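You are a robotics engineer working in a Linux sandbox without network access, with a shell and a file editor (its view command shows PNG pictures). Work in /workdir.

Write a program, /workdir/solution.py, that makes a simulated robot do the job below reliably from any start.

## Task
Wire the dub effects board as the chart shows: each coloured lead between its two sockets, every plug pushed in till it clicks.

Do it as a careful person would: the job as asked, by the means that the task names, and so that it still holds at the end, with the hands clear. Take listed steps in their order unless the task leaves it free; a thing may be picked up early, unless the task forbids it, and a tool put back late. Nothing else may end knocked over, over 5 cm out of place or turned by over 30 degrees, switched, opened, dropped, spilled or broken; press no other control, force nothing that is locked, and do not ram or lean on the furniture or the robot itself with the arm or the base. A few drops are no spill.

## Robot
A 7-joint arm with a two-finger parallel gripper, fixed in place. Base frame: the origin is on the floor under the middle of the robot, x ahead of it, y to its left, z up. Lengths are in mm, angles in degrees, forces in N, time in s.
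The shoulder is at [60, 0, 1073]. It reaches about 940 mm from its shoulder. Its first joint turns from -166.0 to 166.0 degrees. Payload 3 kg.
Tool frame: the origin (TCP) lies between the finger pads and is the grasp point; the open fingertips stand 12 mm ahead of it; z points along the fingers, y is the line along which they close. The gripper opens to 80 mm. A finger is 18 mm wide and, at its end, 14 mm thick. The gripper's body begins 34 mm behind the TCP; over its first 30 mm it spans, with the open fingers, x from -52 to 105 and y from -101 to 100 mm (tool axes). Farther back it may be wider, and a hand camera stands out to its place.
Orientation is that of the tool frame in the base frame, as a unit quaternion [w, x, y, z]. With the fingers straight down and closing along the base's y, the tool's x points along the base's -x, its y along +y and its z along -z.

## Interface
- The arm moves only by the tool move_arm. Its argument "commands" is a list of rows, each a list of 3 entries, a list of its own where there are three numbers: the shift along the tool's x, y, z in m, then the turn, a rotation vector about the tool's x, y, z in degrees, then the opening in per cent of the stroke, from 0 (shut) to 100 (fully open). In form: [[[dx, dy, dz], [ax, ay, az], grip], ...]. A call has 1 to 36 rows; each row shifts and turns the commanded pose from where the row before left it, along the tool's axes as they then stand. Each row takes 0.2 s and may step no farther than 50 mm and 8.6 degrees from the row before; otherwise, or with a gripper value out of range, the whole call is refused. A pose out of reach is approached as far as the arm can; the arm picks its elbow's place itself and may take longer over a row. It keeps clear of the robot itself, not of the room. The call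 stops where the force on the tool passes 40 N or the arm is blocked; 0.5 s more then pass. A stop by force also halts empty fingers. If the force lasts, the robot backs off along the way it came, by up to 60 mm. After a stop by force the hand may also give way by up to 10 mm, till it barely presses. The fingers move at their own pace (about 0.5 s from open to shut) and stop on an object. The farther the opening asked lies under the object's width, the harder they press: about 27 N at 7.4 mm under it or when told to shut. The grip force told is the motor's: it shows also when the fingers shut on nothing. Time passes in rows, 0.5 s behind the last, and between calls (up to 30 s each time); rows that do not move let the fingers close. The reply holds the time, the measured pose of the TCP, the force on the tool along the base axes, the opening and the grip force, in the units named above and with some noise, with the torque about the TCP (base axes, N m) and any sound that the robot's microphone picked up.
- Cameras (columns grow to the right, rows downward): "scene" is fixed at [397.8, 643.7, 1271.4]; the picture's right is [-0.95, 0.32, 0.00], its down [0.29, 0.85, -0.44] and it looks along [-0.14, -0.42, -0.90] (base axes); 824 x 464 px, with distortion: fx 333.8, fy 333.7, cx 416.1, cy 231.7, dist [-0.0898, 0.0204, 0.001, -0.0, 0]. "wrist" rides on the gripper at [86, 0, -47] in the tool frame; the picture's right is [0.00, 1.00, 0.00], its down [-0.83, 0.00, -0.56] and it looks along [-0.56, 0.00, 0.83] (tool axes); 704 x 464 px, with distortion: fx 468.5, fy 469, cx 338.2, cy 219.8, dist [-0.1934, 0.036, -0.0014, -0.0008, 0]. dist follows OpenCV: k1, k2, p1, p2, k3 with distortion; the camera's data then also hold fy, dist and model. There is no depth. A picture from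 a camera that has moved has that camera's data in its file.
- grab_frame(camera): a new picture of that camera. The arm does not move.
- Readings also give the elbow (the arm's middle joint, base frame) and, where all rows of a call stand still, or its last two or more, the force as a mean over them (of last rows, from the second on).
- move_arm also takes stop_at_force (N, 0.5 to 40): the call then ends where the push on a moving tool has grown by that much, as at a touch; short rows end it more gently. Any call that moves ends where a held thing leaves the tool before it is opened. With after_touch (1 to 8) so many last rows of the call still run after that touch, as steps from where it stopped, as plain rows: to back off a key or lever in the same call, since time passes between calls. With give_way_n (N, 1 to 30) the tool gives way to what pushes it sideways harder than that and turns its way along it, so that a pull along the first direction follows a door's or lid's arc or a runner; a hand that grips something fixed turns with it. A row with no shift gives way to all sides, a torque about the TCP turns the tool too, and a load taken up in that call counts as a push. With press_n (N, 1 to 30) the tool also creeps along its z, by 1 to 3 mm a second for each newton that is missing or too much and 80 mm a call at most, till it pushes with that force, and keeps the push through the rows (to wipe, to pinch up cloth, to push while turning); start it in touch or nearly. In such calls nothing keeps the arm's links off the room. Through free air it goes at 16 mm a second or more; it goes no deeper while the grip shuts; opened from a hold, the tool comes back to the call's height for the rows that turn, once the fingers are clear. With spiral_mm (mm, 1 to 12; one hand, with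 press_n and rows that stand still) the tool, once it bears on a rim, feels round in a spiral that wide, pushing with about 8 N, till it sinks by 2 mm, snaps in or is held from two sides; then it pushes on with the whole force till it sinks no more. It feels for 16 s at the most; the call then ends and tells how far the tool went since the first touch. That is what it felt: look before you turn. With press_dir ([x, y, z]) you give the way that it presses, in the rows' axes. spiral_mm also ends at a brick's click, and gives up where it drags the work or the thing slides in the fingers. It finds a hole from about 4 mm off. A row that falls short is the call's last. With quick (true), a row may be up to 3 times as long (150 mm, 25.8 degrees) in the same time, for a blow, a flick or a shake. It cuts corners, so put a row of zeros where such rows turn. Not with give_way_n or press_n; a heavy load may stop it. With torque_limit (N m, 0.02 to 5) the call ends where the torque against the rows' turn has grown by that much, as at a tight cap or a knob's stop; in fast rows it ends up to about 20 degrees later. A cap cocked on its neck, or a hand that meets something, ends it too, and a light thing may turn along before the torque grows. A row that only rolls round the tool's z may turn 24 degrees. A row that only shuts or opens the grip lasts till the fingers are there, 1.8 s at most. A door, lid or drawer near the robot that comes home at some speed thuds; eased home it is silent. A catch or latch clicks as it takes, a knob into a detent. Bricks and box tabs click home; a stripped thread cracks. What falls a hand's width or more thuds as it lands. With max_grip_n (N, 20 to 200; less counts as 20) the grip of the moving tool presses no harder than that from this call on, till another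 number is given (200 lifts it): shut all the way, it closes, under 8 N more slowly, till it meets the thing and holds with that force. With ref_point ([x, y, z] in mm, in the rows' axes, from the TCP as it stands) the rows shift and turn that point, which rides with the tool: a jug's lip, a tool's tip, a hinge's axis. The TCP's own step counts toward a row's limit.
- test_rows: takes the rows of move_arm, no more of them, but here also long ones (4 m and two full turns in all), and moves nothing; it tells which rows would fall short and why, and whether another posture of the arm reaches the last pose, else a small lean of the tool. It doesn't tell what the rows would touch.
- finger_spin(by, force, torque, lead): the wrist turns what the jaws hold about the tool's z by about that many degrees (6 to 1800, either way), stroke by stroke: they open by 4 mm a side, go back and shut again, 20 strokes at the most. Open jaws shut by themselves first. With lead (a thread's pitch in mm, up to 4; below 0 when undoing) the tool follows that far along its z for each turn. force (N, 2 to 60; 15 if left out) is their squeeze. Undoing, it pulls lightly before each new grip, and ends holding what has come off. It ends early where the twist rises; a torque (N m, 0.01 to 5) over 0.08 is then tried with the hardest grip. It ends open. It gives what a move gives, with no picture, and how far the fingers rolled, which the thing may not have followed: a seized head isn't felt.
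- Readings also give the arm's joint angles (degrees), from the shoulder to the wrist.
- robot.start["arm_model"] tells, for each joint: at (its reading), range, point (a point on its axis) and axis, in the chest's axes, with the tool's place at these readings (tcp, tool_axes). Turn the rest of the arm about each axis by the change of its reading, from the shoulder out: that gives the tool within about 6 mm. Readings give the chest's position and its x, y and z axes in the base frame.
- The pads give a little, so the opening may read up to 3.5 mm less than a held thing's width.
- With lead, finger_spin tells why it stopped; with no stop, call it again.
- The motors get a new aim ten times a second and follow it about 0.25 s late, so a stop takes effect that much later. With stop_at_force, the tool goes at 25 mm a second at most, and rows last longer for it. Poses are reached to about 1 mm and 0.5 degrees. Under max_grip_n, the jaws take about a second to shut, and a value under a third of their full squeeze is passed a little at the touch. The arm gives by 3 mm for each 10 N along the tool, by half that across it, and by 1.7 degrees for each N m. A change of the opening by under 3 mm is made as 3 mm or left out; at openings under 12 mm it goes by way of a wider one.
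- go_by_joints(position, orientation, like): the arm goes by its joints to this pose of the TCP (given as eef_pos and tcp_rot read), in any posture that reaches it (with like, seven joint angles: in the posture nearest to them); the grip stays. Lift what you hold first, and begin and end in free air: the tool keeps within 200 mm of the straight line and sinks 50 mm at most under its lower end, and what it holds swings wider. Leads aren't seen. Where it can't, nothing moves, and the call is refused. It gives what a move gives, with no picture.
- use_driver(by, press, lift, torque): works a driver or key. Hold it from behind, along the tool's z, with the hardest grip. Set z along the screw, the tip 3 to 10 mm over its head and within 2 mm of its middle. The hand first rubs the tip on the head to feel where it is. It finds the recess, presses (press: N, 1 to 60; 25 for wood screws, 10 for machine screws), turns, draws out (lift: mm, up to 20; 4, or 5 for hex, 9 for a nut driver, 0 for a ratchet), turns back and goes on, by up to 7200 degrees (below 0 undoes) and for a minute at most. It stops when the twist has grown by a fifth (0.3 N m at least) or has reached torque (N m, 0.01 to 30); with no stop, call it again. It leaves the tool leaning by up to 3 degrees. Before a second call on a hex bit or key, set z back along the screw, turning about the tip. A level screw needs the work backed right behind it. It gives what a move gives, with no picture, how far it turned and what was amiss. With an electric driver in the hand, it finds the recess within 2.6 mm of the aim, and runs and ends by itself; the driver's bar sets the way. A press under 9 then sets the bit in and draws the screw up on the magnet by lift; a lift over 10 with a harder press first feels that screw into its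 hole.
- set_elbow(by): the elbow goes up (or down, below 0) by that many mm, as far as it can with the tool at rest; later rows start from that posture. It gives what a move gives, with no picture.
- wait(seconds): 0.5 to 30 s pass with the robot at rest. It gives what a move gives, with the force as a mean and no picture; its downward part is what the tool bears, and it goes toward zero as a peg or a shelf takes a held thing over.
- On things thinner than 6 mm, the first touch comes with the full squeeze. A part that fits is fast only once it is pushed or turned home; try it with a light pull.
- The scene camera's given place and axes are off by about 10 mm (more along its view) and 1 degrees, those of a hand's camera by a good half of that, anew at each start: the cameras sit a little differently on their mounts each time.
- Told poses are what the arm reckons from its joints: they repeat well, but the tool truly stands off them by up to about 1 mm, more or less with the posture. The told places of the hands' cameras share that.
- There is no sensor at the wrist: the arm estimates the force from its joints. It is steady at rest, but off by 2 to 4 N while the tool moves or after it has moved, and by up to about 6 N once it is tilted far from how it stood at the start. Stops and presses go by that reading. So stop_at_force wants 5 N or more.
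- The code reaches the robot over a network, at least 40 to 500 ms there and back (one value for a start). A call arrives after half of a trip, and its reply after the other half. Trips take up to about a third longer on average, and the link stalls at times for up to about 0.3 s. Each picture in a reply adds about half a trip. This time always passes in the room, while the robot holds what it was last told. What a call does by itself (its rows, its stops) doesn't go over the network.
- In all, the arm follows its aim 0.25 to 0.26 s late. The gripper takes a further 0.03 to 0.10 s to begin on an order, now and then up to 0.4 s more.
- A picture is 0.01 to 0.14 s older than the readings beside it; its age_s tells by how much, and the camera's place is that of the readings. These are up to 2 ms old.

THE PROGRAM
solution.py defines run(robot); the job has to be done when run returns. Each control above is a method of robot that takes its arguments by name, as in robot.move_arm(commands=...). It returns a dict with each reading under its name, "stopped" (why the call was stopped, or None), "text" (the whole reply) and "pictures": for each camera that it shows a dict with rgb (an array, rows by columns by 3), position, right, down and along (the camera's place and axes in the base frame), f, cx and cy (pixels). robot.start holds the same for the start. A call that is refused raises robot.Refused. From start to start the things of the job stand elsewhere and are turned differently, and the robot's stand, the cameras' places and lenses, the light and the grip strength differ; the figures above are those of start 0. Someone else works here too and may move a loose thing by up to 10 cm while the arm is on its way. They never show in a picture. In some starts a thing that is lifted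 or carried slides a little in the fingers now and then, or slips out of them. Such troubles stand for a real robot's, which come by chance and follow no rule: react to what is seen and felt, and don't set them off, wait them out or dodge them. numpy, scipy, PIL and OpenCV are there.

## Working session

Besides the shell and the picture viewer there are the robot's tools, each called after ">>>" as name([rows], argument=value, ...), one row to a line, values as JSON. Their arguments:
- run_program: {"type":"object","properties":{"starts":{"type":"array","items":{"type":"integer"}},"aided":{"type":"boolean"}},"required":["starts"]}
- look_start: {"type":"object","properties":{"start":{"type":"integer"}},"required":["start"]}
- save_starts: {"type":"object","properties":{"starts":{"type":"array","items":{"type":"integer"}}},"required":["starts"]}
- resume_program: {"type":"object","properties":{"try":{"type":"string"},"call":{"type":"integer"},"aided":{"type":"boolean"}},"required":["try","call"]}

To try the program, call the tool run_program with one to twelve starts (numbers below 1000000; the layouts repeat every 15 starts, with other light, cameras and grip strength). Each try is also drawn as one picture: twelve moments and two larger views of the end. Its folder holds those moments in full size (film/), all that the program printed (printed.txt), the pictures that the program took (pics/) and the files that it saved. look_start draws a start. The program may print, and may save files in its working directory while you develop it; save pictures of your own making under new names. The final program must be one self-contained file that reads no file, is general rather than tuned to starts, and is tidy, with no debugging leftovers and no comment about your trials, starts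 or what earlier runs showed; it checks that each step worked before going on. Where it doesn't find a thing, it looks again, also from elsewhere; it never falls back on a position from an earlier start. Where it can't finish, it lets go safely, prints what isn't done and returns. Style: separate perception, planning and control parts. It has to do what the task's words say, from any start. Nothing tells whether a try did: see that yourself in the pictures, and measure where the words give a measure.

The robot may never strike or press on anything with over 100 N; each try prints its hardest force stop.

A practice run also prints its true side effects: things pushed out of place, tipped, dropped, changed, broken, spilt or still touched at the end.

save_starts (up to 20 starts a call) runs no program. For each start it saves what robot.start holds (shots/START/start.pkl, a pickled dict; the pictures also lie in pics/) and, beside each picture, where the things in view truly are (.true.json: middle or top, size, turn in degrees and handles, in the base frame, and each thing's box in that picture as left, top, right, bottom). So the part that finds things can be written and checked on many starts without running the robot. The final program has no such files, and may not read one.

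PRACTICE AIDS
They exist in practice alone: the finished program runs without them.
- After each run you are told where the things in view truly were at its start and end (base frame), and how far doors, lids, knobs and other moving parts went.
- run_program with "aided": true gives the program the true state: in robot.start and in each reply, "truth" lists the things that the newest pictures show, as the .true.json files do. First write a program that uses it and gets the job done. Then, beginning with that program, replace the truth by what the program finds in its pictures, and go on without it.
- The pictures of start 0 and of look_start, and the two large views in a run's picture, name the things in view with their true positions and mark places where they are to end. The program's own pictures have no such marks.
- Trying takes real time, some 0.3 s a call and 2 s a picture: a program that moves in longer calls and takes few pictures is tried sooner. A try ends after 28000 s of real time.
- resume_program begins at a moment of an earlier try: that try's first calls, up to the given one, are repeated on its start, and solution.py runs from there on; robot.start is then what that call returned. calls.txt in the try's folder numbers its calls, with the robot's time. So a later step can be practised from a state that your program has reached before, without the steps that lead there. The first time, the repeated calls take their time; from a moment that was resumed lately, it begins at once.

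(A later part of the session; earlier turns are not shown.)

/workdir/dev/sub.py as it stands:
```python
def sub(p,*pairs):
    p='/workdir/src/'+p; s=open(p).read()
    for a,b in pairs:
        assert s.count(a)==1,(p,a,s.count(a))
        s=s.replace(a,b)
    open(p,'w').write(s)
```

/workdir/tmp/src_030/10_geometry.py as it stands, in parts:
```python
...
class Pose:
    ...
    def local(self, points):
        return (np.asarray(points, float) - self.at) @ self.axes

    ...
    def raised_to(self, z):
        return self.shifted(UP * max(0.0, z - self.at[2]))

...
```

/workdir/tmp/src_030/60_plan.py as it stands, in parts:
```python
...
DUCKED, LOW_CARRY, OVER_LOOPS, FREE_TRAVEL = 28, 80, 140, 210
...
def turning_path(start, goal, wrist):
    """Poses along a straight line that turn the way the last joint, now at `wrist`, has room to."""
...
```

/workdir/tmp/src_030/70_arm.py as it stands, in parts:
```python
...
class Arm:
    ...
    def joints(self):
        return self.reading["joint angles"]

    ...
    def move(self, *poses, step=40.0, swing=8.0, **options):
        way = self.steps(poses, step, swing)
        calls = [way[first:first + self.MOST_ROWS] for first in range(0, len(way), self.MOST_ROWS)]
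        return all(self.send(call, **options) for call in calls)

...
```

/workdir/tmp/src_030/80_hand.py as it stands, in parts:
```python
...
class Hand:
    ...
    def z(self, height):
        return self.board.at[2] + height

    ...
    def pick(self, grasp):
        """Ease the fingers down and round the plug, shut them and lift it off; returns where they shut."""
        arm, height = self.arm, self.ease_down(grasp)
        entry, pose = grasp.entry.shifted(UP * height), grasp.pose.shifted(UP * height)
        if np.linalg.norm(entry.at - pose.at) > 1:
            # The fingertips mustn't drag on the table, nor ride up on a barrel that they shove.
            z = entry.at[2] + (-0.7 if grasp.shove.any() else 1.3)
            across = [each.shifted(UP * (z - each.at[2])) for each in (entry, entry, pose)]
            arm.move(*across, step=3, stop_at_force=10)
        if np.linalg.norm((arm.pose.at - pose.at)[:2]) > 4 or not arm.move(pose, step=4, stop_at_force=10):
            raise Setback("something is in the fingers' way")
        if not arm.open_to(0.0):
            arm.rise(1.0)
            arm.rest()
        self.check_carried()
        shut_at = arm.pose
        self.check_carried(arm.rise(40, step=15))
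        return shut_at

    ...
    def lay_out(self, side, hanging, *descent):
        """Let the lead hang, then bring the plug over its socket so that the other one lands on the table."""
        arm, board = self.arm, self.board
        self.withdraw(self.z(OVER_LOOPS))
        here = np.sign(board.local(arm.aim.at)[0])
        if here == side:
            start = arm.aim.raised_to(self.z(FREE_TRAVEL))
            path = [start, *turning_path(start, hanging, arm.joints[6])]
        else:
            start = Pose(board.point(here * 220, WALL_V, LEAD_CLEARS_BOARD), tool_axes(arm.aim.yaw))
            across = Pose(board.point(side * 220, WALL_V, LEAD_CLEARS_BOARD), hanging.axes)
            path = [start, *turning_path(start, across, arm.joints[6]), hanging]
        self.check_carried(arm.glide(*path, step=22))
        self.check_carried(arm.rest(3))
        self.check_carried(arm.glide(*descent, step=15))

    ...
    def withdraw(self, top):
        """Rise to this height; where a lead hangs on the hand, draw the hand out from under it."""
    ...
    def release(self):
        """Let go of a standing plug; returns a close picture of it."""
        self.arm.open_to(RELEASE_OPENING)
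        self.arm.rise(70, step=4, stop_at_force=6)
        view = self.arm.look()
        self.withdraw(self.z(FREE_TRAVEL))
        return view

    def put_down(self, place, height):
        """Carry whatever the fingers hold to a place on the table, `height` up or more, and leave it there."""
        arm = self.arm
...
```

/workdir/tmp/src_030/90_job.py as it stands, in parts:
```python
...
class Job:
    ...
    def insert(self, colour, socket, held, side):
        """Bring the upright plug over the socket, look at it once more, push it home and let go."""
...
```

```bash
cd /workdir && python3 - <<'P'
import sys
sys.path.insert(0,'dev')
from sub import sub
sub('80_hand.py',
("""        self.withdraw(self.z(OVER_LOOPS))
        here = np.sign(board.local(arm.aim.at)[0])
        if here == side:
            start = arm.aim.raised_to(self.z(FREE_TRAVEL))
            path = [start, *turning_path(start, hanging, arm.joints[6])]
""",
"""        self.withdraw(self.z(FREE_TRAVEL))
        here = np.sign(board.local(arm.aim.at)[0])
        if here == side:
            path = turning_path(arm.aim, hanging, arm.joints[6])
"""),
("not arm.move(pose, step=4, stop_at_force=10):","not arm.move(pose, step=2, stop_at_force=10):"))
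P
dev/build.sh; sed -n 1,200p src/10_geometry.py
```

```text
1924 solution.py

# ----------------------------------------------------------------------------------- geometry

def unit(v):
    v = np.asarray(v, float)
    return v / np.maximum(np.linalg.norm(v, axis=-1, keepdims=True), 1e-12)


def sind(angle):
    return np.sin(np.radians(angle))


def cosd(angle):
    return np.cos(np.radians(angle))


def wrap(angle):
    return (angle + 180.0) % 360.0 - 180.0


def heading(v):
    return float(np.degrees(np.arctan2(v[1], v[0])))


def level(yaw):
    """The level unit vector with this heading."""
    return np.array([cosd(yaw), sind(yaw), 0.0])


def turn(axis, angle):
    return Rotation.from_rotvec(unit(axis) * np.radians(angle)).as_matrix()


def tool_axes(yaw, lean=0.0):
    """Fingers down, camera side towards `yaw`; a positive lean lowers the camera side."""
    x = level(yaw)
    return np.column_stack([x, np.cross(-UP, x), -UP]) @ turn([0, 1, 0], -lean)


def normals_of(axis):
    """Two unit vectors at right angles to `axis` and to each other."""
    first = unit(np.cross(axis, UP if abs(axis[2]) < 0.9 else [1.0, 0.0, 0.0]))
    return first, np.cross(axis, first)


def spread_directions(count):
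    """Unit vectors spread evenly over the sphere, along a spiral of golden angles."""
    z, yaw = 1 - (np.arange(count) + 0.5) * 2 / count, np.arange(count) * 137.508
    return np.column_stack([np.sqrt(1 - z * z) * cosd(yaw), np.sqrt(1 - z * z) * sind(yaw), z])


@dataclass
class Pose:
    """A place and axes (as columns) in the base frame."""
    at: np.ndarray
    axes: np.ndarray

    def world(self, points):
        return np.asarray(points, float) @ self.axes.T + self.at

    def local(self, points):
        return (np.asarray(points, float) - self.at) @ self.axes

    def shifted(self, by):
        return Pose(self.at + by, self.axes)

    def turned(self, axis, angle, about):
        spin = turn(axis, angle)
        return Pose(about + spin @ (self.at - about), spin @ self.axes)

    def raised_to(self, z):
        return self.shifted(UP * max(0.0, z - self.at[2]))

    @property
    def yaw(self):
        return heading(np.cross(self.axes[:, 1], -UP))

    @property
    def lean(self):
        return float(np.degrees(np.arcsin(-self.axes[2, 0])))


class Board(Pose):
    def __init__(self, origin, yaw):
        super().__init__(np.asarray(origin, float), turn(UP, yaw))

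    @property
    def yaw(self):
        return heading(self.axes[:, 0])

    def inward(self, side):
        """The heading from the board's left (-1) or right (1) side to its middle."""
        return self.yaw + 90.0 * (1 + side)

    def point(self, u, v, height=0.0):
        return self.world([u, v, height])

    def socket(self, name):
        return self.point(*SOCKETS[name])

    @property
    def table_z(self):
        return self.at[2] + TABLE_TOP


@dataclass
class Plug:
    """A plug's tip, and its axis, which points from the cord to the tip."""
    tip: np.ndarray
    axis: np.ndarray
    score: float = 0.0

    def at(self, s):
        """The point(s) on the axis `s` behind the tip."""
        return self.tip - np.multiply.outer(s, self.axis)

    @property
    def middle(self):
        return self.at(PLUG_MIDDLE)

    @property
    def swing(self):
        """In the tool frame: how far the plug points to the camera's side from straight ahead."""
        return heading(self.axis[[2, 0]])

    @property
    def reach(self):
        """In the tool frame: how far the tip stands out from the grip."""
        return float((self.tip - GRIP_POINT) @ self.axis)

    @property
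    def offset(self):
        """In the tool frame: how far the axis passes from the pads' middle, towards the camera."""
        return float(np.cross(self.axis, self.tip - GRIP_POINT)[1])

    def seen_from(self, pose):
        return Plug(pose.local(self.tip), self.axis @ pose.axes, self.score)


def held_as(swing, reach, offset):
    """A plug in the tool frame; arrays of the three measures give arrays of tips and axes."""
    axis = np.stack([sind(swing), np.zeros_like(swing), cosd(swing)], -1)
    return Plug(GRIP_POINT + (reach * axis.T).T + (offset * axis[..., ::-1].T).T * [1, 0, -1], axis)
```

```bash
cd /workdir && cat src/20_view.py src/30_board.py src/35_chart.py src/50_sockets.py
```

```text
# ---------------------------------------------------------------------- perception: pictures

class View:
    """One picture with its camera.

    `mount` corrects the told place by a shift and a turn (rad); `table` is the table's colour.
    """

    def __init__(self, picture, mount=np.zeros(6), table=None):
        self.table = table
        self.rgb = np.asarray(picture["rgb"])
        left, _, right = np.linalg.svd(np.column_stack([picture[k] for k in ("right", "down", "along")]))
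        self.told = Pose(np.array(picture["position"], float), left @ right)
        self.focal = np.array([picture["f"], picture.get("fy", picture["f"])], float)
        self.centre = np.array([picture["cx"], picture["cy"]], float)
        self.dist = np.array(picture.get("dist", np.zeros(5)), float)
        self.smooth = np.sqrt(cv2.GaussianBlur(self.rgb.astype(np.float32), (0, 0), 0.7) + 4)
        self.linear = cv2.GaussianBlur((self.rgb.astype(np.float32) / 255) ** 2.2, (0, 0), 0.7)
        self.masks = {}
        self.remount(mount)

    def remount(self, mount):
        self.at = self.told.world(mount[:3])
        self.axes = self.told.axes @ Rotation.from_rotvec(mount[3:]).as_matrix()
        return self

    def seen_from(self, pose):
        """The same picture with its camera placed in another frame."""
        view = copy(self)
        view.at, view.axes = pose.local(self.at), pose.axes.T @ self.axes
        return view

    def pixels(self, points):
        """Where points show in the picture; those far outside the field land far outside it."""
        local = (np.asarray(points, float) - self.at) @ self.axes
        depth = np.maximum(local[..., 2], 1e-3)
        x, y = local[..., 0] / depth, local[..., 1] / depth
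        k1, k2, p1, p2, k3 = self.dist
        r2 = np.minimum(x * x + y * y, 3.0)
        gain = 1 + r2 * (k1 + r2 * (k2 + r2 * k3))
        bent = np.stack([x * gain + 2 * p1 * x * y + p2 * (r2 + 2 * x * x),
                         y * gain + 2 * p2 * x * y + p1 * (r2 + 2 * y * y)], -1)
        return np.clip(bent * self.focal + self.centre, -9000, 9000)

    def rays(self, pixels):
        matrix = np.array([[self.focal[0], 0, self.centre[0]], [0, self.focal[1], self.centre[1]], [0, 0, 1]])
        flat = np.asarray(pixels, float).reshape(-1, 2)
        if len(flat):
            flat = cv2.undistortPointsIter(flat[:, None], matrix, self.dist, None, None, (3, 30, 1e-8))[:, 0]
        return unit(np.column_stack([flat, np.ones(len(flat))]) @ self.axes.T)

    def on_level(self, pixels, z):
        rays = self.rays(pixels)
        return self.at + rays * ((z - self.at[2]) / np.minimum(rays[:, 2], -1e-3))[:, None]

    def inside(self, pixels, margin=0):
        height, width = self.rgb.shape[:2]
        return ((pixels[..., 0] >= margin) & (pixels[..., 0] <= width - 1 - margin)
                & (pixels[..., 1] >= margin) & (pixels[..., 1] <= height - 1 - margin))

    def unwarp(self, image, points):
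        """The image's values at a grid of points in space."""
        return sample(image, self.pixels(points))


def sample(image, pixels, outside=0.0):
    """Interpolated values of an image at an array of pixels of any shape."""
    flat = np.asarray(pixels, np.float32).reshape(-1, 2)
    count = len(flat)
    flat = np.pad(flat, ((0, 1024 - count % 1024), (0, 0))).reshape(-1, 1024, 2)
    values = cv2.remap(image, flat, None, cv2.INTER_LINEAR, borderValue=(outside,) * 4)
    return values.reshape((-1,) + image.shape[2:])[:count].reshape(pixels.shape[:-1] + image.shape[2:])


def grid(frame, us, vs, height=0.0):
    """Points of a frame's plane: rows follow `vs`, columns `us`."""
    u, v = np.meshgrid(us, vs)
    return frame.world(np.stack([u, v, np.full_like(u, height, float)], -1))


def ramp(value, low, high):
    return np.clip((value - low) / (high - low), 0.0, 1.0).astype(np.float32)


def hue_sat_value(rgb):
    hsv = cv2.cvtColor(np.asarray(rgb, np.float32) / 255, cv2.COLOR_RGB2HSV)
    return hsv[..., 0], hsv[..., 1], hsv[..., 2]


def near_hue(hue, middle, full, none):
    return ramp(np.abs(wrap(hue - middle)), none, full)


def tint_of(rgb):
    """How blue and how green colours are, whatever their brightness."""
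    red, green, blue = np.moveaxis(np.log(np.asarray(rgb, np.float32) + 2), -1, 0)
    return np.stack([blue - red, green - (red + blue) / 2], -1)


# --------------------------------------------------------------------- perception: the board

def pedal_colours(rgb):
    """How orange, purple and teal each pixel is: the FILTER, SIREN and ECHO pedals."""
    hue, sat, value = hue_sat_value(cv2.GaussianBlur(rgb, (0, 0), 0.8))
    lit = ramp(value, 0.04, 0.10)
    return np.dstack([near_hue(hue, 28, 12, 20) * ramp(sat, 0.55, 0.70) * lit,
                      near_hue(hue, 272, 25, 40) * ramp(sat, 0.20, 0.35) * lit,
                      near_hue(hue, 172, 25, 40) * ramp(sat, 0.30, 0.45) * lit])


def spot_board(view, z, near=None):
    """The board's rough pose from its three coloured pedals, and how well they fit (up to 1)."""
    cell, span = (5.0, 900.0) if near is None else (2.0, 320.0)
    middle = np.array([0.0, 0.0, z]) if near is None else np.array([near.at[0], near.at[1], z])
    yaws = np.arange(0, 360, 4.0) if near is None else near.yaw + np.arange(-12, 12.1, 1.0)
    steps = np.arange(-span, span + 1, cell)
    plan = view.unwarp(pedal_colours(view.rgb), grid(Board(middle, 0.0), steps, steps))
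    pivot = (len(steps) - 1) / 2
    size = (round(2 * PEDAL_HALF_WIDTH / cell) | 1, round((PEDAL_BACK - PEDAL_FRONT) / cell) | 1)
    pitch = round((PEDAL_U[2] - PEDAL_U[1]) / cell)
    best = (None, -1.0)
    for yaw in yaws:
        turned = cv2.warpAffine(plan, cv2.getRotationMatrix2D((pivot, pivot), yaw, 1.0), plan.shape[:2])
        cover = cv2.blur(turned, size)
        fit = (np.roll(cover[..., 0], pitch, 1) + cover[..., 1] + np.roll(cover[..., 2], -pitch, 1)) / 3
        row, column = np.unravel_index(np.argmax(fit), fit.shape)
        if fit[row, column] > best[1]:
            origin = Board(middle, yaw).point(steps[column] - PEDAL_U[2], steps[row] - (PEDAL_BACK + PEDAL_FRONT) / 2)
            best = (Board(origin, yaw), float(fit[row, column]))
    return best


MARK_CELL = 0.4
NUT_HEIGHT = 0.6
MARKS = np.array([(u, v, NUT_HEIGHT) for u, v in SOCKETS.values()] + [(u, v, 0.0) for u, v in DIALS])


def mark_patterns():
    """Pattern and mask of a socket (a dark hole in a nut) and of a dial (a light ring)."""
    patterns = []
    for outer, inner, shade in ((5.4, 0.0, lambda r: ramp(r, 2.9, 3.9)),
                                (11.5, 6.8, lambda r: np.exp(-((r - 9.1) / 0.8) ** 2) + 0.3 * ramp(r, 9, 10))):
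        steps = np.arange(-np.ceil(outer / MARK_CELL), np.ceil(outer / MARK_CELL) + 1) * MARK_CELL
        radius = np.hypot(*np.meshgrid(steps, steps))
        patterns.append((shade(radius).astype(np.float32), ((radius <= outer) & (radius >= inner)).astype(np.float32)))
    return patterns


def peak_of(surface):
    """The highest point of a surface to a fraction of a cell: (column, row), or None at its rim."""
    row, column = np.unravel_index(np.argmax(surface), surface.shape)
    if not (0 < row < surface.shape[0] - 1 and 0 < column < surface.shape[1] - 1):
        return None
    return np.array([index + 0.5 * (a - c) / min(a - 2 * b + c, -1e-6) for index, (a, b, c) in
                     ((column, surface[row, column - 1:column + 2]), (row, surface[row - 1:row + 2, column]))])


def find_marks(view, board, common, single):
    """{mark: pixel} of the sockets and dials, `common` off as a whole and `single` off each."""
    grey = cv2.cvtColor(view.rgb, cv2.COLOR_RGB2GRAY).astype(np.float32)
    reach, patterns, matches = round((common + single) / MARK_CELL), mark_patterns(), []
    for index, (u, v, height) in enumerate(MARKS):
        pattern, mask = patterns[index >= len(SOCKETS)]
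        half = reach + len(pattern) // 2
        steps = np.arange(-half, half + 1) * MARK_CELL
        patch = view.unwarp(grey, grid(board, u + steps, v + steps, height))
        match = np.nan_to_num(cv2.matchTemplate(patch, pattern, cv2.TM_CCOEFF_NORMED, mask=mask), posinf=0, neginf=0)
        matches.append(np.where(np.abs(match) > 1, 0, match))
    near = round(single / MARK_CELL)
    window = np.ones((near | 1, near | 1), np.uint8)
    votes = sum(cv2.dilate(np.maximum(match, 0) ** 4, window) for match in matches)
    votes = cv2.GaussianBlur(votes, (0, 0), near / 3)[near:2 * reach + 1 - near, near:2 * reach + 1 - near]
    row, column = np.unravel_index(np.argmax(votes), votes.shape)
    found = {}
    for index, match in enumerate(matches):
        part = match[row:row + 2 * near + 1, column:column + 2 * near + 1]
        peak = peak_of(part)
        if peak is not None and part.max() > 0.75:
            offset = (peak + [column, row] - reach) * MARK_CELL
            pixel = view.pixels(board.world(MARKS[index] + [*offset, 0]))
            if view.inside(pixel, 15):
                found[index] = pixel
    return found


def calibrate(views, board):
    """The board's pose and the camera's true mount, fitted to the marks in several views.

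    Also returns the number of views in which enough marks agree with the fit.
    """
    fit = np.r_[np.zeros(6), board.at, board.yaw]
    spread = np.array([8, 8, 8, 0.015, 0.015, 0.015])
    good_views = 0
    for common, single in ((22, 5), (6, 2.5), (0.8, 1.6)):
        seen = [(view, find_marks(view.remount(fit[:6]), Board(fit[6:9], fit[9]), common, single)) for view in views]
        seen = [(view, MARKS[list(marks)], np.array(list(marks.values()))) for view, marks in seen if len(marks) >= 4]
        if not seen:
            return board, np.zeros(6), 0

        def misses(x):
            guess = Board(x[6:9], x[9])
            return [view.remount(x[:6]).pixels(guess.world(marks)) - pixels for view, marks, pixels in seen]

        def residuals(x):
            return np.r_[np.concatenate(misses(x)).ravel(), 0.5 * x[:6] / spread]

        for scale in (common / 2, 0.6):
            fit = least_squares(residuals, fit, loss="soft_l1" if scale > 1 else "cauchy", f_scale=scale,
                                x_scale=np.r_[spread, 8, 8, 8, 1]).x
        good_views = sum(np.sum(np.linalg.norm(miss, axis=1) < 2.0) >= 5 for miss in misses(fit))
    for view in views:
        view.remount(fit[:6])
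    return Board(fit[6:9], fit[9]), fit[:6], int(good_views)


def table_colour(views, board):
    """The colour in which the camera shows the table: the commonest one beside the board."""
    beside = PLATE_HALF_WIDTH + np.arange(15, 120, 8.0)
    points = grid(board, np.r_[-beside, beside], np.arange(-60, 160, 8.0), TABLE_TOP)
    colours = np.concatenate([view.unwarp(cv2.blur(view.rgb, (5, 5)), points)[view.inside(view.pixels(points), 4)]
                              for view in views])
    alike = cdist(tint_of(colours), tint_of(colours)) < 0.025
    return colours[alike[np.argmax(alike @ colours[:, 1].astype(float))]].mean(axis=0)


# --------------------------------------------------------------------- perception: the chart

LEAD_HUES = {"red": (4, 10, 16), "yellow": (52, 9, 16), "green": (131, 14, 24), "blue": (220, 12, 20)}


def diagram_pixels(view, places):
    """Where places (u, v) show in the chart's plan of the board; None if the plan isn't in view."""
    blobs = []
    for mask in np.moveaxis(pedal_colours(view.rgb), 2, 0):
        solid = cv2.morphologyEx(np.uint8(mask > 0.5), cv2.MORPH_OPEN, np.ones((3, 3), np.uint8))
        rims = cv2.findContours(solid, cv2.RETR_EXTERNAL, cv2.CHAIN_APPROX_NONE)[0]
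        rim = max(rims, key=cv2.contourArea, default=None)
        if rim is None or cv2.contourArea(rim) < 800:
            return None
        rays = view.rays(rim[:, 0]) @ view.axes
        blobs.append(rays[:, :2] / rays[:, 2:])
    along = unit(blobs[2].mean(0) - blobs[0].mean(0))
    across = np.array([along[1], -along[0]])
    plan, seen = [], []
    for u, blob in zip(PEDAL_U[1:], blobs):
        for side in (-1, 1):
            for end, v in ((-1, PEDAL_FRONT), (1, PEDAL_BACK)):
                plan.append((u + side * (PEDAL_HALF_WIDTH - 2), v - 2 * end))
                seen.append(blob[np.argmax(blob @ (side * along + end * across))])
    mapping = cv2.findHomography(np.array(plan, float), np.array(seen))[0]
    if mapping is None:
        return None
    rays = np.column_stack([places, np.ones(len(places))]) @ mapping.T
    return view.pixels(view.at + (rays / rays[:, 2:]) @ view.axes.T)


def read_chart(view):
    """{colour: its two sockets} from the dots in the chart's plan; None unless it reads clearly."""
    pixels = diagram_pixels(view, np.array(list(SOCKETS.values()), float))
    if pixels is None or not view.inside(pixels, 10).all():
        return None
    dots = sample(cv2.medianBlur(view.rgb, 5), pixels)
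    hue, sat, value = (part[0] for part in hue_sat_value(dots[None]))
    lit = value > 0.45 * value.max()
    marked = {colour: lit & (sat > 0.4) & (np.abs(wrap(hue - middle)) < widest)
              for colour, (middle, _, widest) in LEAD_HUES.items()}
    marked["white"] = lit & (sat < 0.3) & (value > 0.75 * value.max())
    wiring = {colour: [name for name, on in zip(SOCKETS, marked[colour]) if on] for colour in COLOURS}
    return wiring if all(len(pair) == 2 for pair in wiring.values()) else None


def standing_plug(board, socket, height=0.0):
    """A plug upright in a socket, `height` above home."""
    return Plug(board.socket(socket) + UP * (height - PIN_LENGTH), -UP)


def height_in_socket(views, board, socket, colour):
    """How far above home a plug of this colour stands in the socket; None if none is seen there.

    The barrel's foot takes on the colour of the pedal, so it is the edges that give the height.
    """
    heights = np.arange(-2.0, PIN_LENGTH - 4, 0.5)
    tips, axes = standing_plug(board, socket).tip + heights[:, None] * UP, np.tile(-UP, (len(heights), 1))
    fits = np.array([plug_fit([view], colour, tips, axes, 1.2) for view in views])
    if fits.max() < 0.4:
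        return None
    feet = np.array([edge_contrast(view, *outline(view, tips, axes))[:, OUTLINE_PART == SHOULDER].mean(1)
                     for view in views])
    return float(heights[np.argmax(np.sum(fits * feet, axis=0))])


def looks_empty(views, board, socket):
    """Whether any view shows the socket's open hole."""
    return any(list(SOCKETS).index(socket) in find_marks(view, board, 0.8, 1.6) for view in views)
```

>>> run_program(starts=[400,401,402,403,404,405,406,407,408,409,410,411])

```text
start 400: the program ran to its end; ended at 1683 s after 838 calls; force stops 1, the hardest at 46 N; side effects: none; picture: runs/031_start400/film.png
truly, at the start (base frame, mm): green patch lead middle [172.0, 778.0, 733.0]; green plug middle [62.0, 737.0, 737.0], turned -60.0 degrees; green plug middle [82.0, 703.0, 737.0], turned -59.0 degrees; white patch lead middle [310.0, 739.0, 736.0]; white plug middle [192.0, 744.0, 737.0], turned -83.0 degrees; white plug middle [199.0, 702.0, 737.0], turned -82.0 degrees; red patch lead middle [313.0, 767.0, 739.0]; red plug middle [246.0, 678.0, 737.0], turned 139.0 degrees; red plug middle [276.0, 657.0, 737.0], turned 164.0 degrees; blue patch lead middle [748.0, 382.0, 733.0]; blue plug middle [643.0, 331.0, 737.0], turned -54.0 degrees; blue plug middle [667.0, 298.0, 737.0], turned -54.0 degrees; yellow patch lead middle [707.0, 251.0, 733.0]; yellow plug middle [618.0, 175.0, 737.0], turned -40.0 degrees; yellow plug middle [649.0, 149.0, 737.0], turned -40.0 degrees
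truly, at the end (base frame, mm): green patch lead middle [466.0, 526.0, 846.0]; green plug middle [486.0, 422.0, 779.0], turned 2.0 degrees; green plug middle [457.0, 564.0, 780.0], turned -121.0 degrees; white patch lead middle [597.0, 422.0, 832.0]; white plug middle [576.0, 445.0, 779.0], turned 30.0 degrees; white plug middle [552.0, 357.0, 779.0], turned 32.0 degrees; red patch lead middle [415.0, 552.0, 806.0]; red plug middle [393.0, 515.0, 779.0], turned -29.0 degrees; red plug middle [356.0, 551.0, 779.0], turned -126.0 degrees; blue patch lead middle [574.0, 429.0, 803.0]; blue plug middle [536.0, 485.0, 779.0], turned 118.0 degrees; blue plug middle [523.0, 385.0, 779.0], turned -119.0 degrees; yellow patch lead middle [370.0, 558.0, 852.0]; yellow plug middle [421.0, 487.0, 779.0], turned 2.0 degrees; yellow plug middle [417.0, 604.0, 779.0], turned 58.0 degrees
blue lead: the plug sits badly in the fingers; going on from there
white lead: the plug isn't where it was seen; going on from there
green lead: the plug didn't go in; going on from there
green lead: the fingers don't hold just a plug's barrel; going on from there
All five leads are wired.

start 401: the program ran to its end; ended at 1538 s after 776 calls; force stops 0; side effects: none; picture: runs/031_start401/film.png
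truly, at the start (base frame, mm): green patch lead middle [78.0, 729.0, 733.0]; green plug middle [31.0, 622.0, 737.0], turned -14.0 degrees; green plug middle [70.0, 612.0, 737.0], turned -14.0 degrees; white patch lead middle [200.0, 641.0, 733.0]; white plug middle [103.0, 574.0, 737.0], turned -46.0 degrees; white plug middle [131.0, 546.0, 737.0], turned -46.0 degrees; red patch lead middle [337.0, 616.0, 733.0]; red plug middle [259.0, 577.0, 737.0], turned -80.0 degrees; red plug middle [263.0, 537.0, 737.0], turned -79.0 degrees; blue patch lead middle [624.0, 253.0, 733.0]; blue plug middle [533.0, 178.0, 737.0], turned -40.0 degrees; blue plug middle [564.0, 152.0, 737.0], turned -40.0 degrees; yellow patch lead middle [652.0, 149.0, 733.0]; yellow plug middle [597.0, 45.0, 737.0], turned -18.0 degrees; yellow plug middle [635.0, 33.0, 737.0], turned -18.0 degrees
truly, at the end (base frame, mm): green patch lead middle [394.0, 379.0, 822.0]; green plug middle [451.0, 315.0, 779.0], turned 1.0 degrees; green plug middle [421.0, 458.0, 779.0], turned 32.0 degrees; white patch lead middle [577.0, 285.0, 821.0]; white plug middle [540.0, 339.0, 779.0], turned 90.0 degrees; white plug middle [516.0, 251.0, 779.0], turned -118.0 degrees; red patch lead middle [302.0, 392.0, 839.0]; red plug middle [321.0, 446.0, 779.0], turned 60.0 degrees; red plug middle [358.0, 409.0, 779.0], turned 88.0 degrees; blue patch lead middle [473.0, 364.0, 807.0]; blue plug middle [501.0, 379.0, 779.0], turned -120.0 degrees; blue plug middle [488.0, 279.0, 779.0], turned -116.0 degrees; yellow patch lead middle [392.0, 446.0, 875.0]; yellow plug middle [382.0, 498.0, 779.0], turned 30.0 degrees; yellow plug middle [386.0, 380.0, 779.0], turned 119.0 degrees; patch chart middle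 [578.0, 662.0, 863.0], turned -26.0 degrees
blue lead: the plug didn't go in; going on from there
white lead: the plug sits badly in the fingers; going on from there
All five leads are wired.

start 402: the program ran to its end; ended at 1001 s after 551 calls; force stops 0; side effects: none; picture: runs/031_start402/film.png
truly, at the start (base frame, mm): green patch lead middle [214.0, 741.0, 733.0]; green plug middle [111.0, 684.0, 737.0], turned -51.0 degrees; green plug middle [136.0, 653.0, 737.0], turned -51.0 degrees; white patch lead middle [299.0, 740.0, 733.0]; white plug middle [207.0, 667.0, 737.0], turned -42.0 degrees; white plug middle [237.0, 640.0, 737.0], turned -42.0 degrees; red patch lead middle [327.0, 606.0, 733.0]; red plug middle [222.0, 555.0, 737.0], turned -54.0 degrees; red plug middle [245.0, 523.0, 737.0], turned -54.0 degrees; blue patch lead middle [750.0, 291.0, 733.0]; blue plug middle [636.0, 265.0, 737.0], turned -67.0 degrees; blue plug middle [651.0, 228.0, 737.0], turned -67.0 degrees; yellow patch lead middle [840.0, 214.0, 733.0]; yellow plug middle [724.0, 194.0, 737.0], turned -71.0 degrees; yellow plug middle [737.0, 157.0, 737.0], turned -71.0 degrees
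truly, at the end (base frame, mm): green patch lead middle [533.0, 467.0, 852.0]; green plug middle [492.0, 529.0, 779.0], turned 60.0 degrees; green plug middle [522.0, 386.0, 779.0], turned -180.0 degrees; white patch lead middle [648.0, 357.0, 818.0]; white plug middle [611.0, 410.0, 779.0], turned 119.0 degrees; white plug middle [587.0, 321.0, 779.0], turned -119.0 degrees; red patch lead middle [430.0, 545.0, 817.0]; red plug middle [392.0, 516.0, 779.0], turned 30.0 degrees; red plug middle [429.0, 480.0, 779.0], turned -121.0 degrees; blue patch lead middle [615.0, 392.0, 807.0]; blue plug middle [559.0, 349.0, 779.0], turned -119.0 degrees; blue plug middle [571.0, 450.0, 779.0], turned -91.0 degrees; yellow patch lead middle [464.0, 515.0, 877.0]; yellow plug middle [453.0, 568.0, 779.0], turned 58.0 degrees; yellow plug middle [457.0, 451.0, 779.0], turned 149.0 degrees; patch chart middle [749.0, 620.0, 863.0], turned -55.0 degrees
All five leads are wired.

start 403: the program ran to its end; ended at 1180 s after 623 calls; force stops 0; side effects: none; picture: runs/031_start403/film.png
truly, at the start (base frame, mm): green patch lead middle [89.0, 712.0, 733.0]; green plug middle [17.0, 620.0, 737.0], turned -28.0 degrees; green plug middle [52.0, 601.0, 737.0], turned -28.0 degrees; white patch lead middle [200.0, 636.0, 733.0]; white plug middle [108.0, 562.0, 737.0], turned -41.0 degrees; white plug middle [138.0, 536.0, 737.0], turned -41.0 degrees; red patch lead middle [256.0, 550.0, 733.0]; red plug middle [168.0, 474.0, 737.0], turned -40.0 degrees; red plug middle [198.0, 448.0, 737.0], turned -40.0 degrees; blue patch lead middle [610.0, 255.0, 733.0]; blue plug middle [528.0, 169.0, 737.0], turned -27.0 degrees; blue plug middle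 [564.0, 151.0, 737.0], turned -27.0 degrees; yellow patch lead middle [743.0, 177.0, 733.0]; yellow plug middle [631.0, 141.0, 737.0], turned -62.0 degrees; yellow plug middle [650.0, 105.0, 737.0], turned -62.0 degrees
truly, at the end (base frame, mm): green patch lead middle [382.0, 399.0, 828.0]; green plug middle [451.0, 315.0, 779.0], turned 1.0 degrees; green plug middle [421.0, 458.0, 779.0], turned 32.0 degrees; white patch lead middle [575.0, 284.0, 814.0]; white plug middle [540.0, 339.0, 779.0], turned 90.0 degrees; white plug middle [516.0, 250.0, 779.0], turned -148.0 degrees; red patch lead middle [369.0, 462.0, 811.0]; red plug middle [321.0, 445.0, 779.0], turned 29.0 degrees; red plug middle [358.0, 409.0, 779.0], turned 180.0 degrees; blue patch lead middle [537.0, 319.0, 800.0]; blue plug middle [500.0, 379.0, 779.0], turned 179.0 degrees; blue plug middle [488.0, 279.0, 779.0], turned -119.0 degrees; yellow patch lead middle [341.0, 442.0, 831.0]; yellow plug middle [382.0, 498.0, 779.0], turned 74.0 degrees; yellow plug middle [386.0, 381.0, 779.0], turned -59.0 degrees; patch chart middle [588.0, 619.0, 863.0], turned -43.0 degrees
blue lead: the fingers don't hold just a plug's barrel; going on from there
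All five leads are wired.

start 404: the program ran to its end; ended at 1166 s after 618 calls; force stops 0; side effects: none; picture: runs/031_start404/film.png
truly, at the start (base frame, mm): green patch lead middle [246.0, 705.0, 733.0]; green plug middle [173.0, 612.0, 737.0], turned -28.0 degrees; green plug middle [208.0, 593.0, 737.0], turned -28.0 degrees; white patch lead middle [331.0, 604.0, 733.0]; white plug middle [232.0, 541.0, 737.0], turned -47.0 degrees; white plug middle [259.0, 511.0, 737.0], turned -47.0 degrees; red patch lead middle [421.0, 598.0, 733.0]; red plug middle [328.0, 526.0, 737.0], turned -42.0 degrees; red plug middle [358.0, 499.0, 737.0], turned -42.0 degrees; blue patch lead middle [696.0, 204.0, 733.0]; blue plug middle [604.0, 128.0, 737.0], turned -36.0 degrees; blue plug middle [636.0, 106.0, 737.0], turned -35.0 degrees; yellow patch lead middle [766.0, 111.0, 733.0]; yellow plug middle [700.0, 13.0, 737.0], turned -24.0 degrees; yellow plug middle [737.0, -3.0, 737.0], turned -24.0 degrees
truly, at the end (base frame, mm): green patch lead middle [578.0, 355.0, 849.0]; green plug middle [528.0, 423.0, 779.0], turned 62.0 degrees; green plug middle [557.0, 280.0, 779.0], turned -179.0 degrees; white patch lead middle [675.0, 248.0, 812.0]; white plug middle [622.0, 215.0, 779.0], turned -147.0 degrees; white plug middle [646.0, 304.0, 779.0], turned -61.0 degrees; red patch lead middle [476.0, 422.0, 809.0]; red plug middle [464.0, 373.0, 779.0], turned -29.0 degrees; red plug middle [427.0, 410.0, 779.0], turned 27.0 degrees; blue patch lead middle [642.0, 279.0, 797.0]; blue plug middle [607.0, 343.0, 779.0], turned 149.0 degrees; blue plug middle [594.0, 243.0, 779.0], turned -120.0 degrees; yellow patch lead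 middle [498.0, 414.0, 874.0]; yellow plug middle [488.0, 462.0, 779.0], turned 0.0 degrees; yellow plug middle [492.0, 345.0, 779.0], turned 121.0 degrees; patch chart middle [762.0, 549.0, 863.0], turned -54.0 degrees
blue lead: something is in the fingers' way; going on from there
yellow lead: the plug sits badly in the fingers; going on from there
All five leads are wired.

start 405: the program ran to its end; ended at 1231 s after 666 calls; force stops 0; side effects: none; picture: runs/031_start405/film.png
truly, at the start (base frame, mm): green patch lead middle [153.0, 749.0, 733.0]; green plug middle [38.0, 724.0, 737.0], turned -68.0 degrees; green plug middle [54.0, 687.0, 737.0], turned -68.0 degrees; white patch lead middle [246.0, 746.0, 733.0]; white plug middle [143.0, 688.0, 737.0], turned -51.0 degrees; white plug middle [169.0, 657.0, 737.0], turned -51.0 degrees; red patch lead middle [309.0, 645.0, 733.0]; red plug middle [207.0, 616.0, 737.0], turned -80.0 degrees; red plug middle [214.0, 576.0, 737.0], turned -80.0 degrees; blue patch lead middle [596.0, 309.0, 733.0]; blue plug middle [508.0, 231.0, 737.0], turned -37.0 degrees; blue plug middle [539.0, 206.0, 737.0], turned -38.0 degrees; yellow patch lead middle [659.0, 201.0, 733.0]; yellow plug middle [558.0, 143.0, 737.0], turned -50.0 degrees; yellow plug middle [583.0, 112.0, 737.0], turned -50.0 degrees
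truly, at the end (base frame, mm): green patch lead middle [470.0, 463.0, 849.0]; green plug middle [422.0, 529.0, 779.0], turned 61.0 degrees; green plug middle [451.0, 386.0, 779.0], turned -178.0 degrees; white patch lead middle [579.0, 345.0, 833.0]; white plug middle [516.0, 321.0, 779.0], turned -116.0 degrees; white plug middle [540.0, 410.0, 779.0], turned -92.0 degrees; red patch lead middle [288.0, 479.0, 848.0]; red plug middle [321.0, 516.0, 779.0], turned 31.0 degrees; red plug middle [358.0, 479.0, 779.0], turned 59.0 degrees; blue patch lead middle [533.0, 398.0, 801.0]; blue plug middle [501.0, 450.0, 779.0], turned 119.0 degrees; blue plug middle [488.0, 349.0, 779.0], turned -150.0 degrees; yellow patch lead middle [340.0, 523.0, 864.0]; yellow plug middle [386.0, 451.0, 779.0], turned 1.0 degrees; yellow plug middle [382.0, 569.0, 779.0], turned 29.0 degrees
blue lead: the fingers don't hold just a plug's barrel; going on from there
red lead: the plug sits badly in the fingers; going on from there
white lead: the fingers don't hold just a plug's barrel; going on from there
All five leads are wired.

start 406: the program ran to its end; ended at 1089 s after 547 calls; force stops 0; side effects: none; picture: runs/031_start406/film.png
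truly, at the start (base frame, mm): green patch lead middle [182.0, 783.0, 733.0]; green plug middle [135.0, 676.0, 737.0], turned -14.0 degrees; green plug middle [173.0, 666.0, 737.0], turned -14.0 degrees; white patch lead middle [307.0, 697.0, 733.0]; white plug middle [229.0, 610.0, 737.0], turned -32.0 degrees; white plug middle [263.0, 589.0, 737.0], turned -32.0 degrees; red patch lead middle [315.0, 562.0, 733.0]; red plug middle [219.0, 495.0, 737.0], turned -45.0 degrees; red plug middle [247.0, 467.0, 737.0], turned -45.0 degrees; blue patch lead middle [698.0, 253.0, 733.0]; blue plug middle [597.0, 195.0, 737.0], turned -50.0 degrees; blue plug middle [622.0, 164.0, 737.0], turned -50.0 degrees; yellow patch lead middle [830.0, 135.0, 733.0]; yellow plug middle [715.0, 111.0, 737.0], turned -68.0 degrees; yellow plug middle [730.0, 74.0, 737.0], turned -68.0 degrees; patch chart middle [665.0, 554.0, 863.0], turned -42.0 degrees
truly, at the end (base frame, mm): green patch lead middle [505.0, 357.0, 846.0]; green plug middle [457.0, 423.0, 779.0], turned 46.0 degrees; green plug middle [486.0, 280.0, 779.0], turned 135.0 degrees; white patch lead middle [615.0, 247.0, 822.0]; white plug middle [576.0, 304.0, 779.0], turned 120.0 degrees; white plug middle [552.0, 215.0, 779.0], turned -118.0 degrees; red patch lead middle [400.0, 425.0, 809.0]; red plug middle [356.0, 410.0, 779.0], turned 62.0 degrees; red plug middle [393.0, 373.0, 779.0], turned 180.0 degrees; blue patch lead middle [572.0, 285.0, 801.0]; blue plug middle [536.0, 344.0, 779.0], turned 179.0 degrees; blue plug middle [523.0, 243.0, 779.0], turned -120.0 degrees; yellow patch lead middle [437.0, 407.0, 874.0]; yellow plug middle [417.0, 462.0, 779.0], turned 59.0 degrees; yellow plug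 middle [421.0, 345.0, 779.0], turned 152.0 degrees; patch chart middle [665.0, 554.0, 863.0], turned -42.0 degrees
All five leads are wired.

start 407: the program ran to its end; ended at 1020 s after 580 calls; force stops 0; side effects: none; picture: runs/031_start407/film.png
truly, at the start (base frame, mm): green patch lead middle [262.0, 743.0, 733.0]; green plug middle [145.0, 736.0, 737.0], turned -77.0 degrees; green plug middle [154.0, 697.0, 737.0], turned -77.0 degrees; white patch lead middle [262.0, 575.0, 736.0]; white plug middle [148.0, 547.0, 737.0], turned -67.0 degrees; white plug middle [162.0, 515.0, 737.0], turned -67.0 degrees; red patch lead middle [316.0, 542.0, 736.0]; red plug middle [238.0, 481.0, 737.0], turned -63.0 degrees; red plug middle [257.0, 443.0, 737.0], turned -61.0 degrees; blue patch lead middle [665.0, 144.0, 733.0]; blue plug middle [551.0, 117.0, 737.0], turned -67.0 degrees; blue plug middle [567.0, 80.0, 737.0], turned -67.0 degrees; yellow patch lead middle [813.0, 192.0, 733.0]; yellow plug middle [721.0, 119.0, 737.0], turned -42.0 degrees; yellow plug middle [751.0, 92.0, 737.0], turned -42.0 degrees
truly, at the end (base frame, mm): green patch lead middle [448.0, 369.0, 814.0]; green plug middle [457.0, 423.0, 779.0], turned 31.0 degrees; green plug middle [486.0, 280.0, 779.0], turned 121.0 degrees; white patch lead middle [609.0, 248.0, 830.0]; white plug middle [576.0, 304.0, 779.0], turned 89.0 degrees; white plug middle [551.0, 215.0, 779.0], turned 63.0 degrees; red patch lead middle [330.0, 364.0, 827.0]; red plug middle [356.0, 410.0, 779.0], turned 61.0 degrees; red plug middle [393.0, 373.0, 779.0], turned 60.0 degrees; blue patch lead middle [580.0, 287.0, 816.0]; blue plug middle [523.0, 243.0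, 779.0], turned -119.0 degrees; blue plug middle [536.0, 344.0, 779.0], turned -91.0 degrees; yellow patch lead middle [372.0, 419.0, 859.0]; yellow plug middle [421.0, 345.0, 779.0], turned 2.0 degrees; yellow plug middle [417.0, 463.0, 779.0], turned 29.0 degrees
white lead: the plug sits badly in the fingers; going on from there
All five leads are wired.

start 408: the program ran to its end; ended at 1191 s after 563 calls; force stops 0; side effects: none; picture: runs/031_start408/film.png
truly, at the start (base frame, mm): green patch lead middle [121.0, 745.0, 733.0]; green plug middle [64.0, 643.0, 737.0], turned -19.0 degrees; green plug middle [102.0, 630.0, 737.0], turned -19.0 degrees; white patch lead middle [242.0, 632.0, 733.0]; white plug middle [146.0, 565.0, 737.0], turned -45.0 degrees; white plug middle [174.0, 537.0, 737.0], turned -45.0 degrees; red patch lead middle [375.0, 609.0, 733.0]; red plug middle [276.0, 546.0, 737.0], turned -47.0 degrees; red plug middle [304.0, 516.0, 737.0], turned -47.0 degrees; blue patch lead middle [716.0, 232.0, 733.0]; blue plug middle [619.0, 165.0, 737.0], turned -45.0 degrees; blue plug middle [647.0, 137.0, 737.0], turned -45.0 degrees; yellow patch lead middle [746.0, 49.0, 733.0]; yellow plug middle [629.0, 36.0, 737.0], turned -74.0 degrees; yellow plug middle [640.0, -2.0, 737.0], turned -74.0 degrees
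truly, at the end (base frame, mm): green patch lead middle [418.0, 362.0, 828.0]; green plug middle [486.0, 280.0, 779.0], turned 2.0 degrees; green plug middle [457.0, 423.0, 779.0], turned 30.0 degrees; white patch lead middle [613.0, 253.0, 826.0]; white plug middle [576.0, 304.0, 779.0], turned 120.0 degrees; white plug middle [552.0, 215.0, 779.0], turned -148.0 degrees; red patch lead middle [371.0, 446.0, 837.0]; red plug middle [393.0, 373.0, 779.0], turned 1.0 degrees; red plug middle [356.0, 410.0, 779.0], turned 28.0 degrees; blue patch lead middle [572.0, 288.0, 800.0]; blue plug middle [536.0, 343.0, 779.0], turned 180.0 degrees; blue plug middle [523.0, 243.0, 779.0], turned -119.0 degrees; yellow patch lead middle [419.0, 407.0, 879.0]; yellow plug middle [417.0, 462.0, 779.0], turned 60.0 degrees; yellow plug middle [421.0, 345.0, 779.0], turned 150.0 degrees
All five leads are wired.

start 409: the program ran to its end; ended at 1317 s after 658 calls; force stops 0; side effects: none; picture: runs/031_start409/film.png
truly, at the start (base frame, mm): green patch lead middle [231.0, 803.0, 733.0]; green plug middle [116.0, 781.0, 737.0], turned -69.0 degrees; green plug middle [130.0, 744.0, 737.0], turned -69.0 degrees; white patch lead middle [202.0, 690.0, 733.0]; white plug middle [94.0, 646.0, 737.0], turned -58.0 degrees; white plug middle [115.0, 612.0, 737.0], turned -58.0 degrees; red patch lead middle [310.0, 653.0, 733.0]; red plug middle [208.0, 595.0, 737.0], turned -51.0 degrees; red plug middle [233.0, 564.0, 737.0], turned -52.0 degrees; blue patch lead middle [656.0, 334.0, 733.0]; blue plug middle [566.0, 258.0, 737.0], turned -40.0 degrees; blue plug middle [596.0, 232.0, 737.0], turned -40.0 degrees; yellow patch lead middle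 [733.0, 254.0, 733.0]; yellow plug middle [642.0, 180.0, 737.0], turned -41.0 degrees; yellow plug middle [672.0, 154.0, 737.0], turned -41.0 degrees
truly, at the end (base frame, mm): green patch lead middle [389.0, 457.0, 824.0]; green plug middle [451.0, 386.0, 779.0], turned 2.0 degrees; green plug middle [421.0, 529.0, 779.0], turned 32.0 degrees; white patch lead middle [578.0, 352.0, 823.0]; white plug middle [540.0, 410.0, 779.0], turned 121.0 degrees; white plug middle [516.0, 321.0, 779.0], turned -148.0 degrees; red patch lead middle [305.0, 467.0, 816.0]; red plug middle [321.0, 516.0, 779.0], turned 32.0 degrees; red plug middle [358.0, 480.0, 779.0], turned 91.0 degrees; blue patch lead middle [539.0, 397.0, 805.0]; blue plug middle [488.0, 350.0, 779.0], turned -148.0 degrees; blue plug middle [500.0, 450.0, 779.0], turned -91.0 degrees; yellow patch lead middle [338.0, 525.0, 863.0]; yellow plug middle [386.0, 451.0, 779.0], turned 2.0 degrees; yellow plug middle [382.0, 569.0, 779.0], turned 28.0 degrees
white lead: the fingers don't hold just a plug's barrel; going on from there
white lead: something is in the fingers' way; going on from there
green lead: the fingers don't hold just a plug's barrel; going on from there
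All five leads are wired.

start 410: the program ran to its end; ended at 1752 s after 1028 calls; force stops 0; side effects: none; picture: runs/031_start410/film.png
truly, at the start (base frame, mm): green patch lead middle [250.0, 745.0, 733.0]; green plug middle [134.0, 725.0, 737.0], turned -70.0 degrees; green plug middle [148.0, 688.0, 737.0], turned -70.0 degrees; white patch lead middle [191.0, 599.0, 733.0]; white plug middle [94.0, 533.0, 737.0], turned -46.0 degrees; white plug middle [122.0, 504.0, 737.0], turned -46.0 degrees; red patch lead middle [306.0, 509.0, 733.0]; red plug middle [203.0, 457.0, 737.0], turned -56.0 degrees; red plug middle [225.0, 424.0, 737.0], turned -56.0 degrees; blue patch lead middle [637.0, 168.0, 733.0]; blue plug middle [530.0, 121.0, 737.0], turned -56.0 degrees; blue plug middle [553.0, 88.0, 737.0], turned -56.0 degrees; yellow patch lead middle [717.0, 137.0, 733.0]; yellow plug middle [661.0, 33.0, 737.0], turned -18.0 degrees; yellow plug middle [699.0, 21.0, 737.0], turned -18.0 degrees
truly, at the end (base frame, mm): green patch lead middle [431.0, 348.0, 806.0]; green plug middle [487.0, 280.0, 779.0], turned 3.0 degrees; green plug middle [457.0, 423.0, 779.0], turned 62.0 degrees; white patch lead middle [616.0, 251.0, 825.0]; white plug middle [576.0, 304.0, 779.0], turned 119.0 degrees; white plug middle [552.0, 215.0, 779.0], turned -119.0 degrees; red patch lead middle [381.0, 364.0, 805.0]; red plug middle [356.0, 410.0, 779.0], turned 28.0 degrees; red plug middle [393.0, 374.0, 779.0], turned 86.0 degrees; blue patch lead middle [577.0, 285.0, 803.0]; blue plug middle [536.0, 344.0, 779.0], turned 89.0 degrees; blue plug middle [523.0, 243.0, 779.0], turned -120.0 degrees; yellow patch lead middle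 [397.0, 374.0, 809.0]; yellow plug middle [421.0, 345.0, 779.0], turned -2.0 degrees; yellow plug middle [417.0, 462.0, 779.0], turned 60.0 degrees
yellow lead: the plug didn't go in; going on from there
yellow lead: the plug didn't go in; going on from there
yellow lead: the plug sits badly in the fingers; going on from there
All five leads are wired.

start 411: the program ran to its end; ended at 1184 s after 633 calls; force stops 0; side effects: none; picture: runs/031_start411/film.png
truly, at the start (base frame, mm): green patch lead middle [178.0, 743.0, 733.0]; green plug middle [84.0, 674.0, 737.0], turned -44.0 degrees; green plug middle [112.0, 646.0, 737.0], turned -44.0 degrees; white patch lead middle [226.0, 537.0, 733.0]; white plug middle [113.0, 515.0, 737.0], turned -65.0 degrees; white plug middle [126.0, 473.0, 737.0], turned -70.0 degrees; red patch lead middle [289.0, 533.0, 736.0]; red plug middle [206.0, 451.0, 737.0], turned -39.0 degrees; red plug middle [231.0, 432.0, 737.0], turned -39.0 degrees; blue patch lead middle [666.0, 252.0, 733.0]; blue plug middle [593.0, 158.0, 737.0], turned -15.0 degrees; blue plug middle [632.0, 148.0, 737.0], turned -15.0 degrees; yellow patch lead middle [641.0, 78.0, 733.0]; yellow plug middle [597.0, -32.0, 737.0], turned -9.0 degrees; yellow plug middle [636.0, -38.0, 737.0], turned -9.0 degrees
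truly, at the end (base frame, mm): green patch lead middle [472.0, 323.0, 843.0]; green plug middle [421.0, 388.0, 779.0], turned 61.0 degrees; green plug middle [451.0, 245.0, 779.0], turned 166.0 degrees; white patch lead middle [579.0, 213.0, 823.0]; white plug middle [540.0, 269.0, 779.0], turned 90.0 degrees; white plug middle [516.0, 180.0, 779.0], turned -119.0 degrees; red patch lead middle [373.0, 399.0, 834.0]; red plug middle [358.0, 338.0, 779.0], turned 31.0 degrees; red plug middle [321.0, 375.0, 779.0], turned 30.0 degrees; blue patch lead middle [542.0, 261.0, 810.0]; blue plug middle [488.0, 208.0, 779.0], turned -118.0 degrees; blue plug middle [501.0, 308.0, 779.0], turned -151.0 degrees; yellow patch lead middle [349.0, 347.0, 817.0]; yellow plug middle [382.0, 427.0, 779.0], turned 30.0 degrees; yellow plug middle [386.0, 310.0, 779.0], turned 90.0 degrees
red lead: the plug sits badly in the fingers; going on from there
white lead: the fingers don't hold just a plug's barrel; going on from there
white lead: the fingers don't hold just a plug's barrel; going on from there
yellow lead: the fingers don't hold just a plug's barrel; going on from there
yellow lead: the fingers don't hold just a plug's barrel; going on from there
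All five leads are wired.
```

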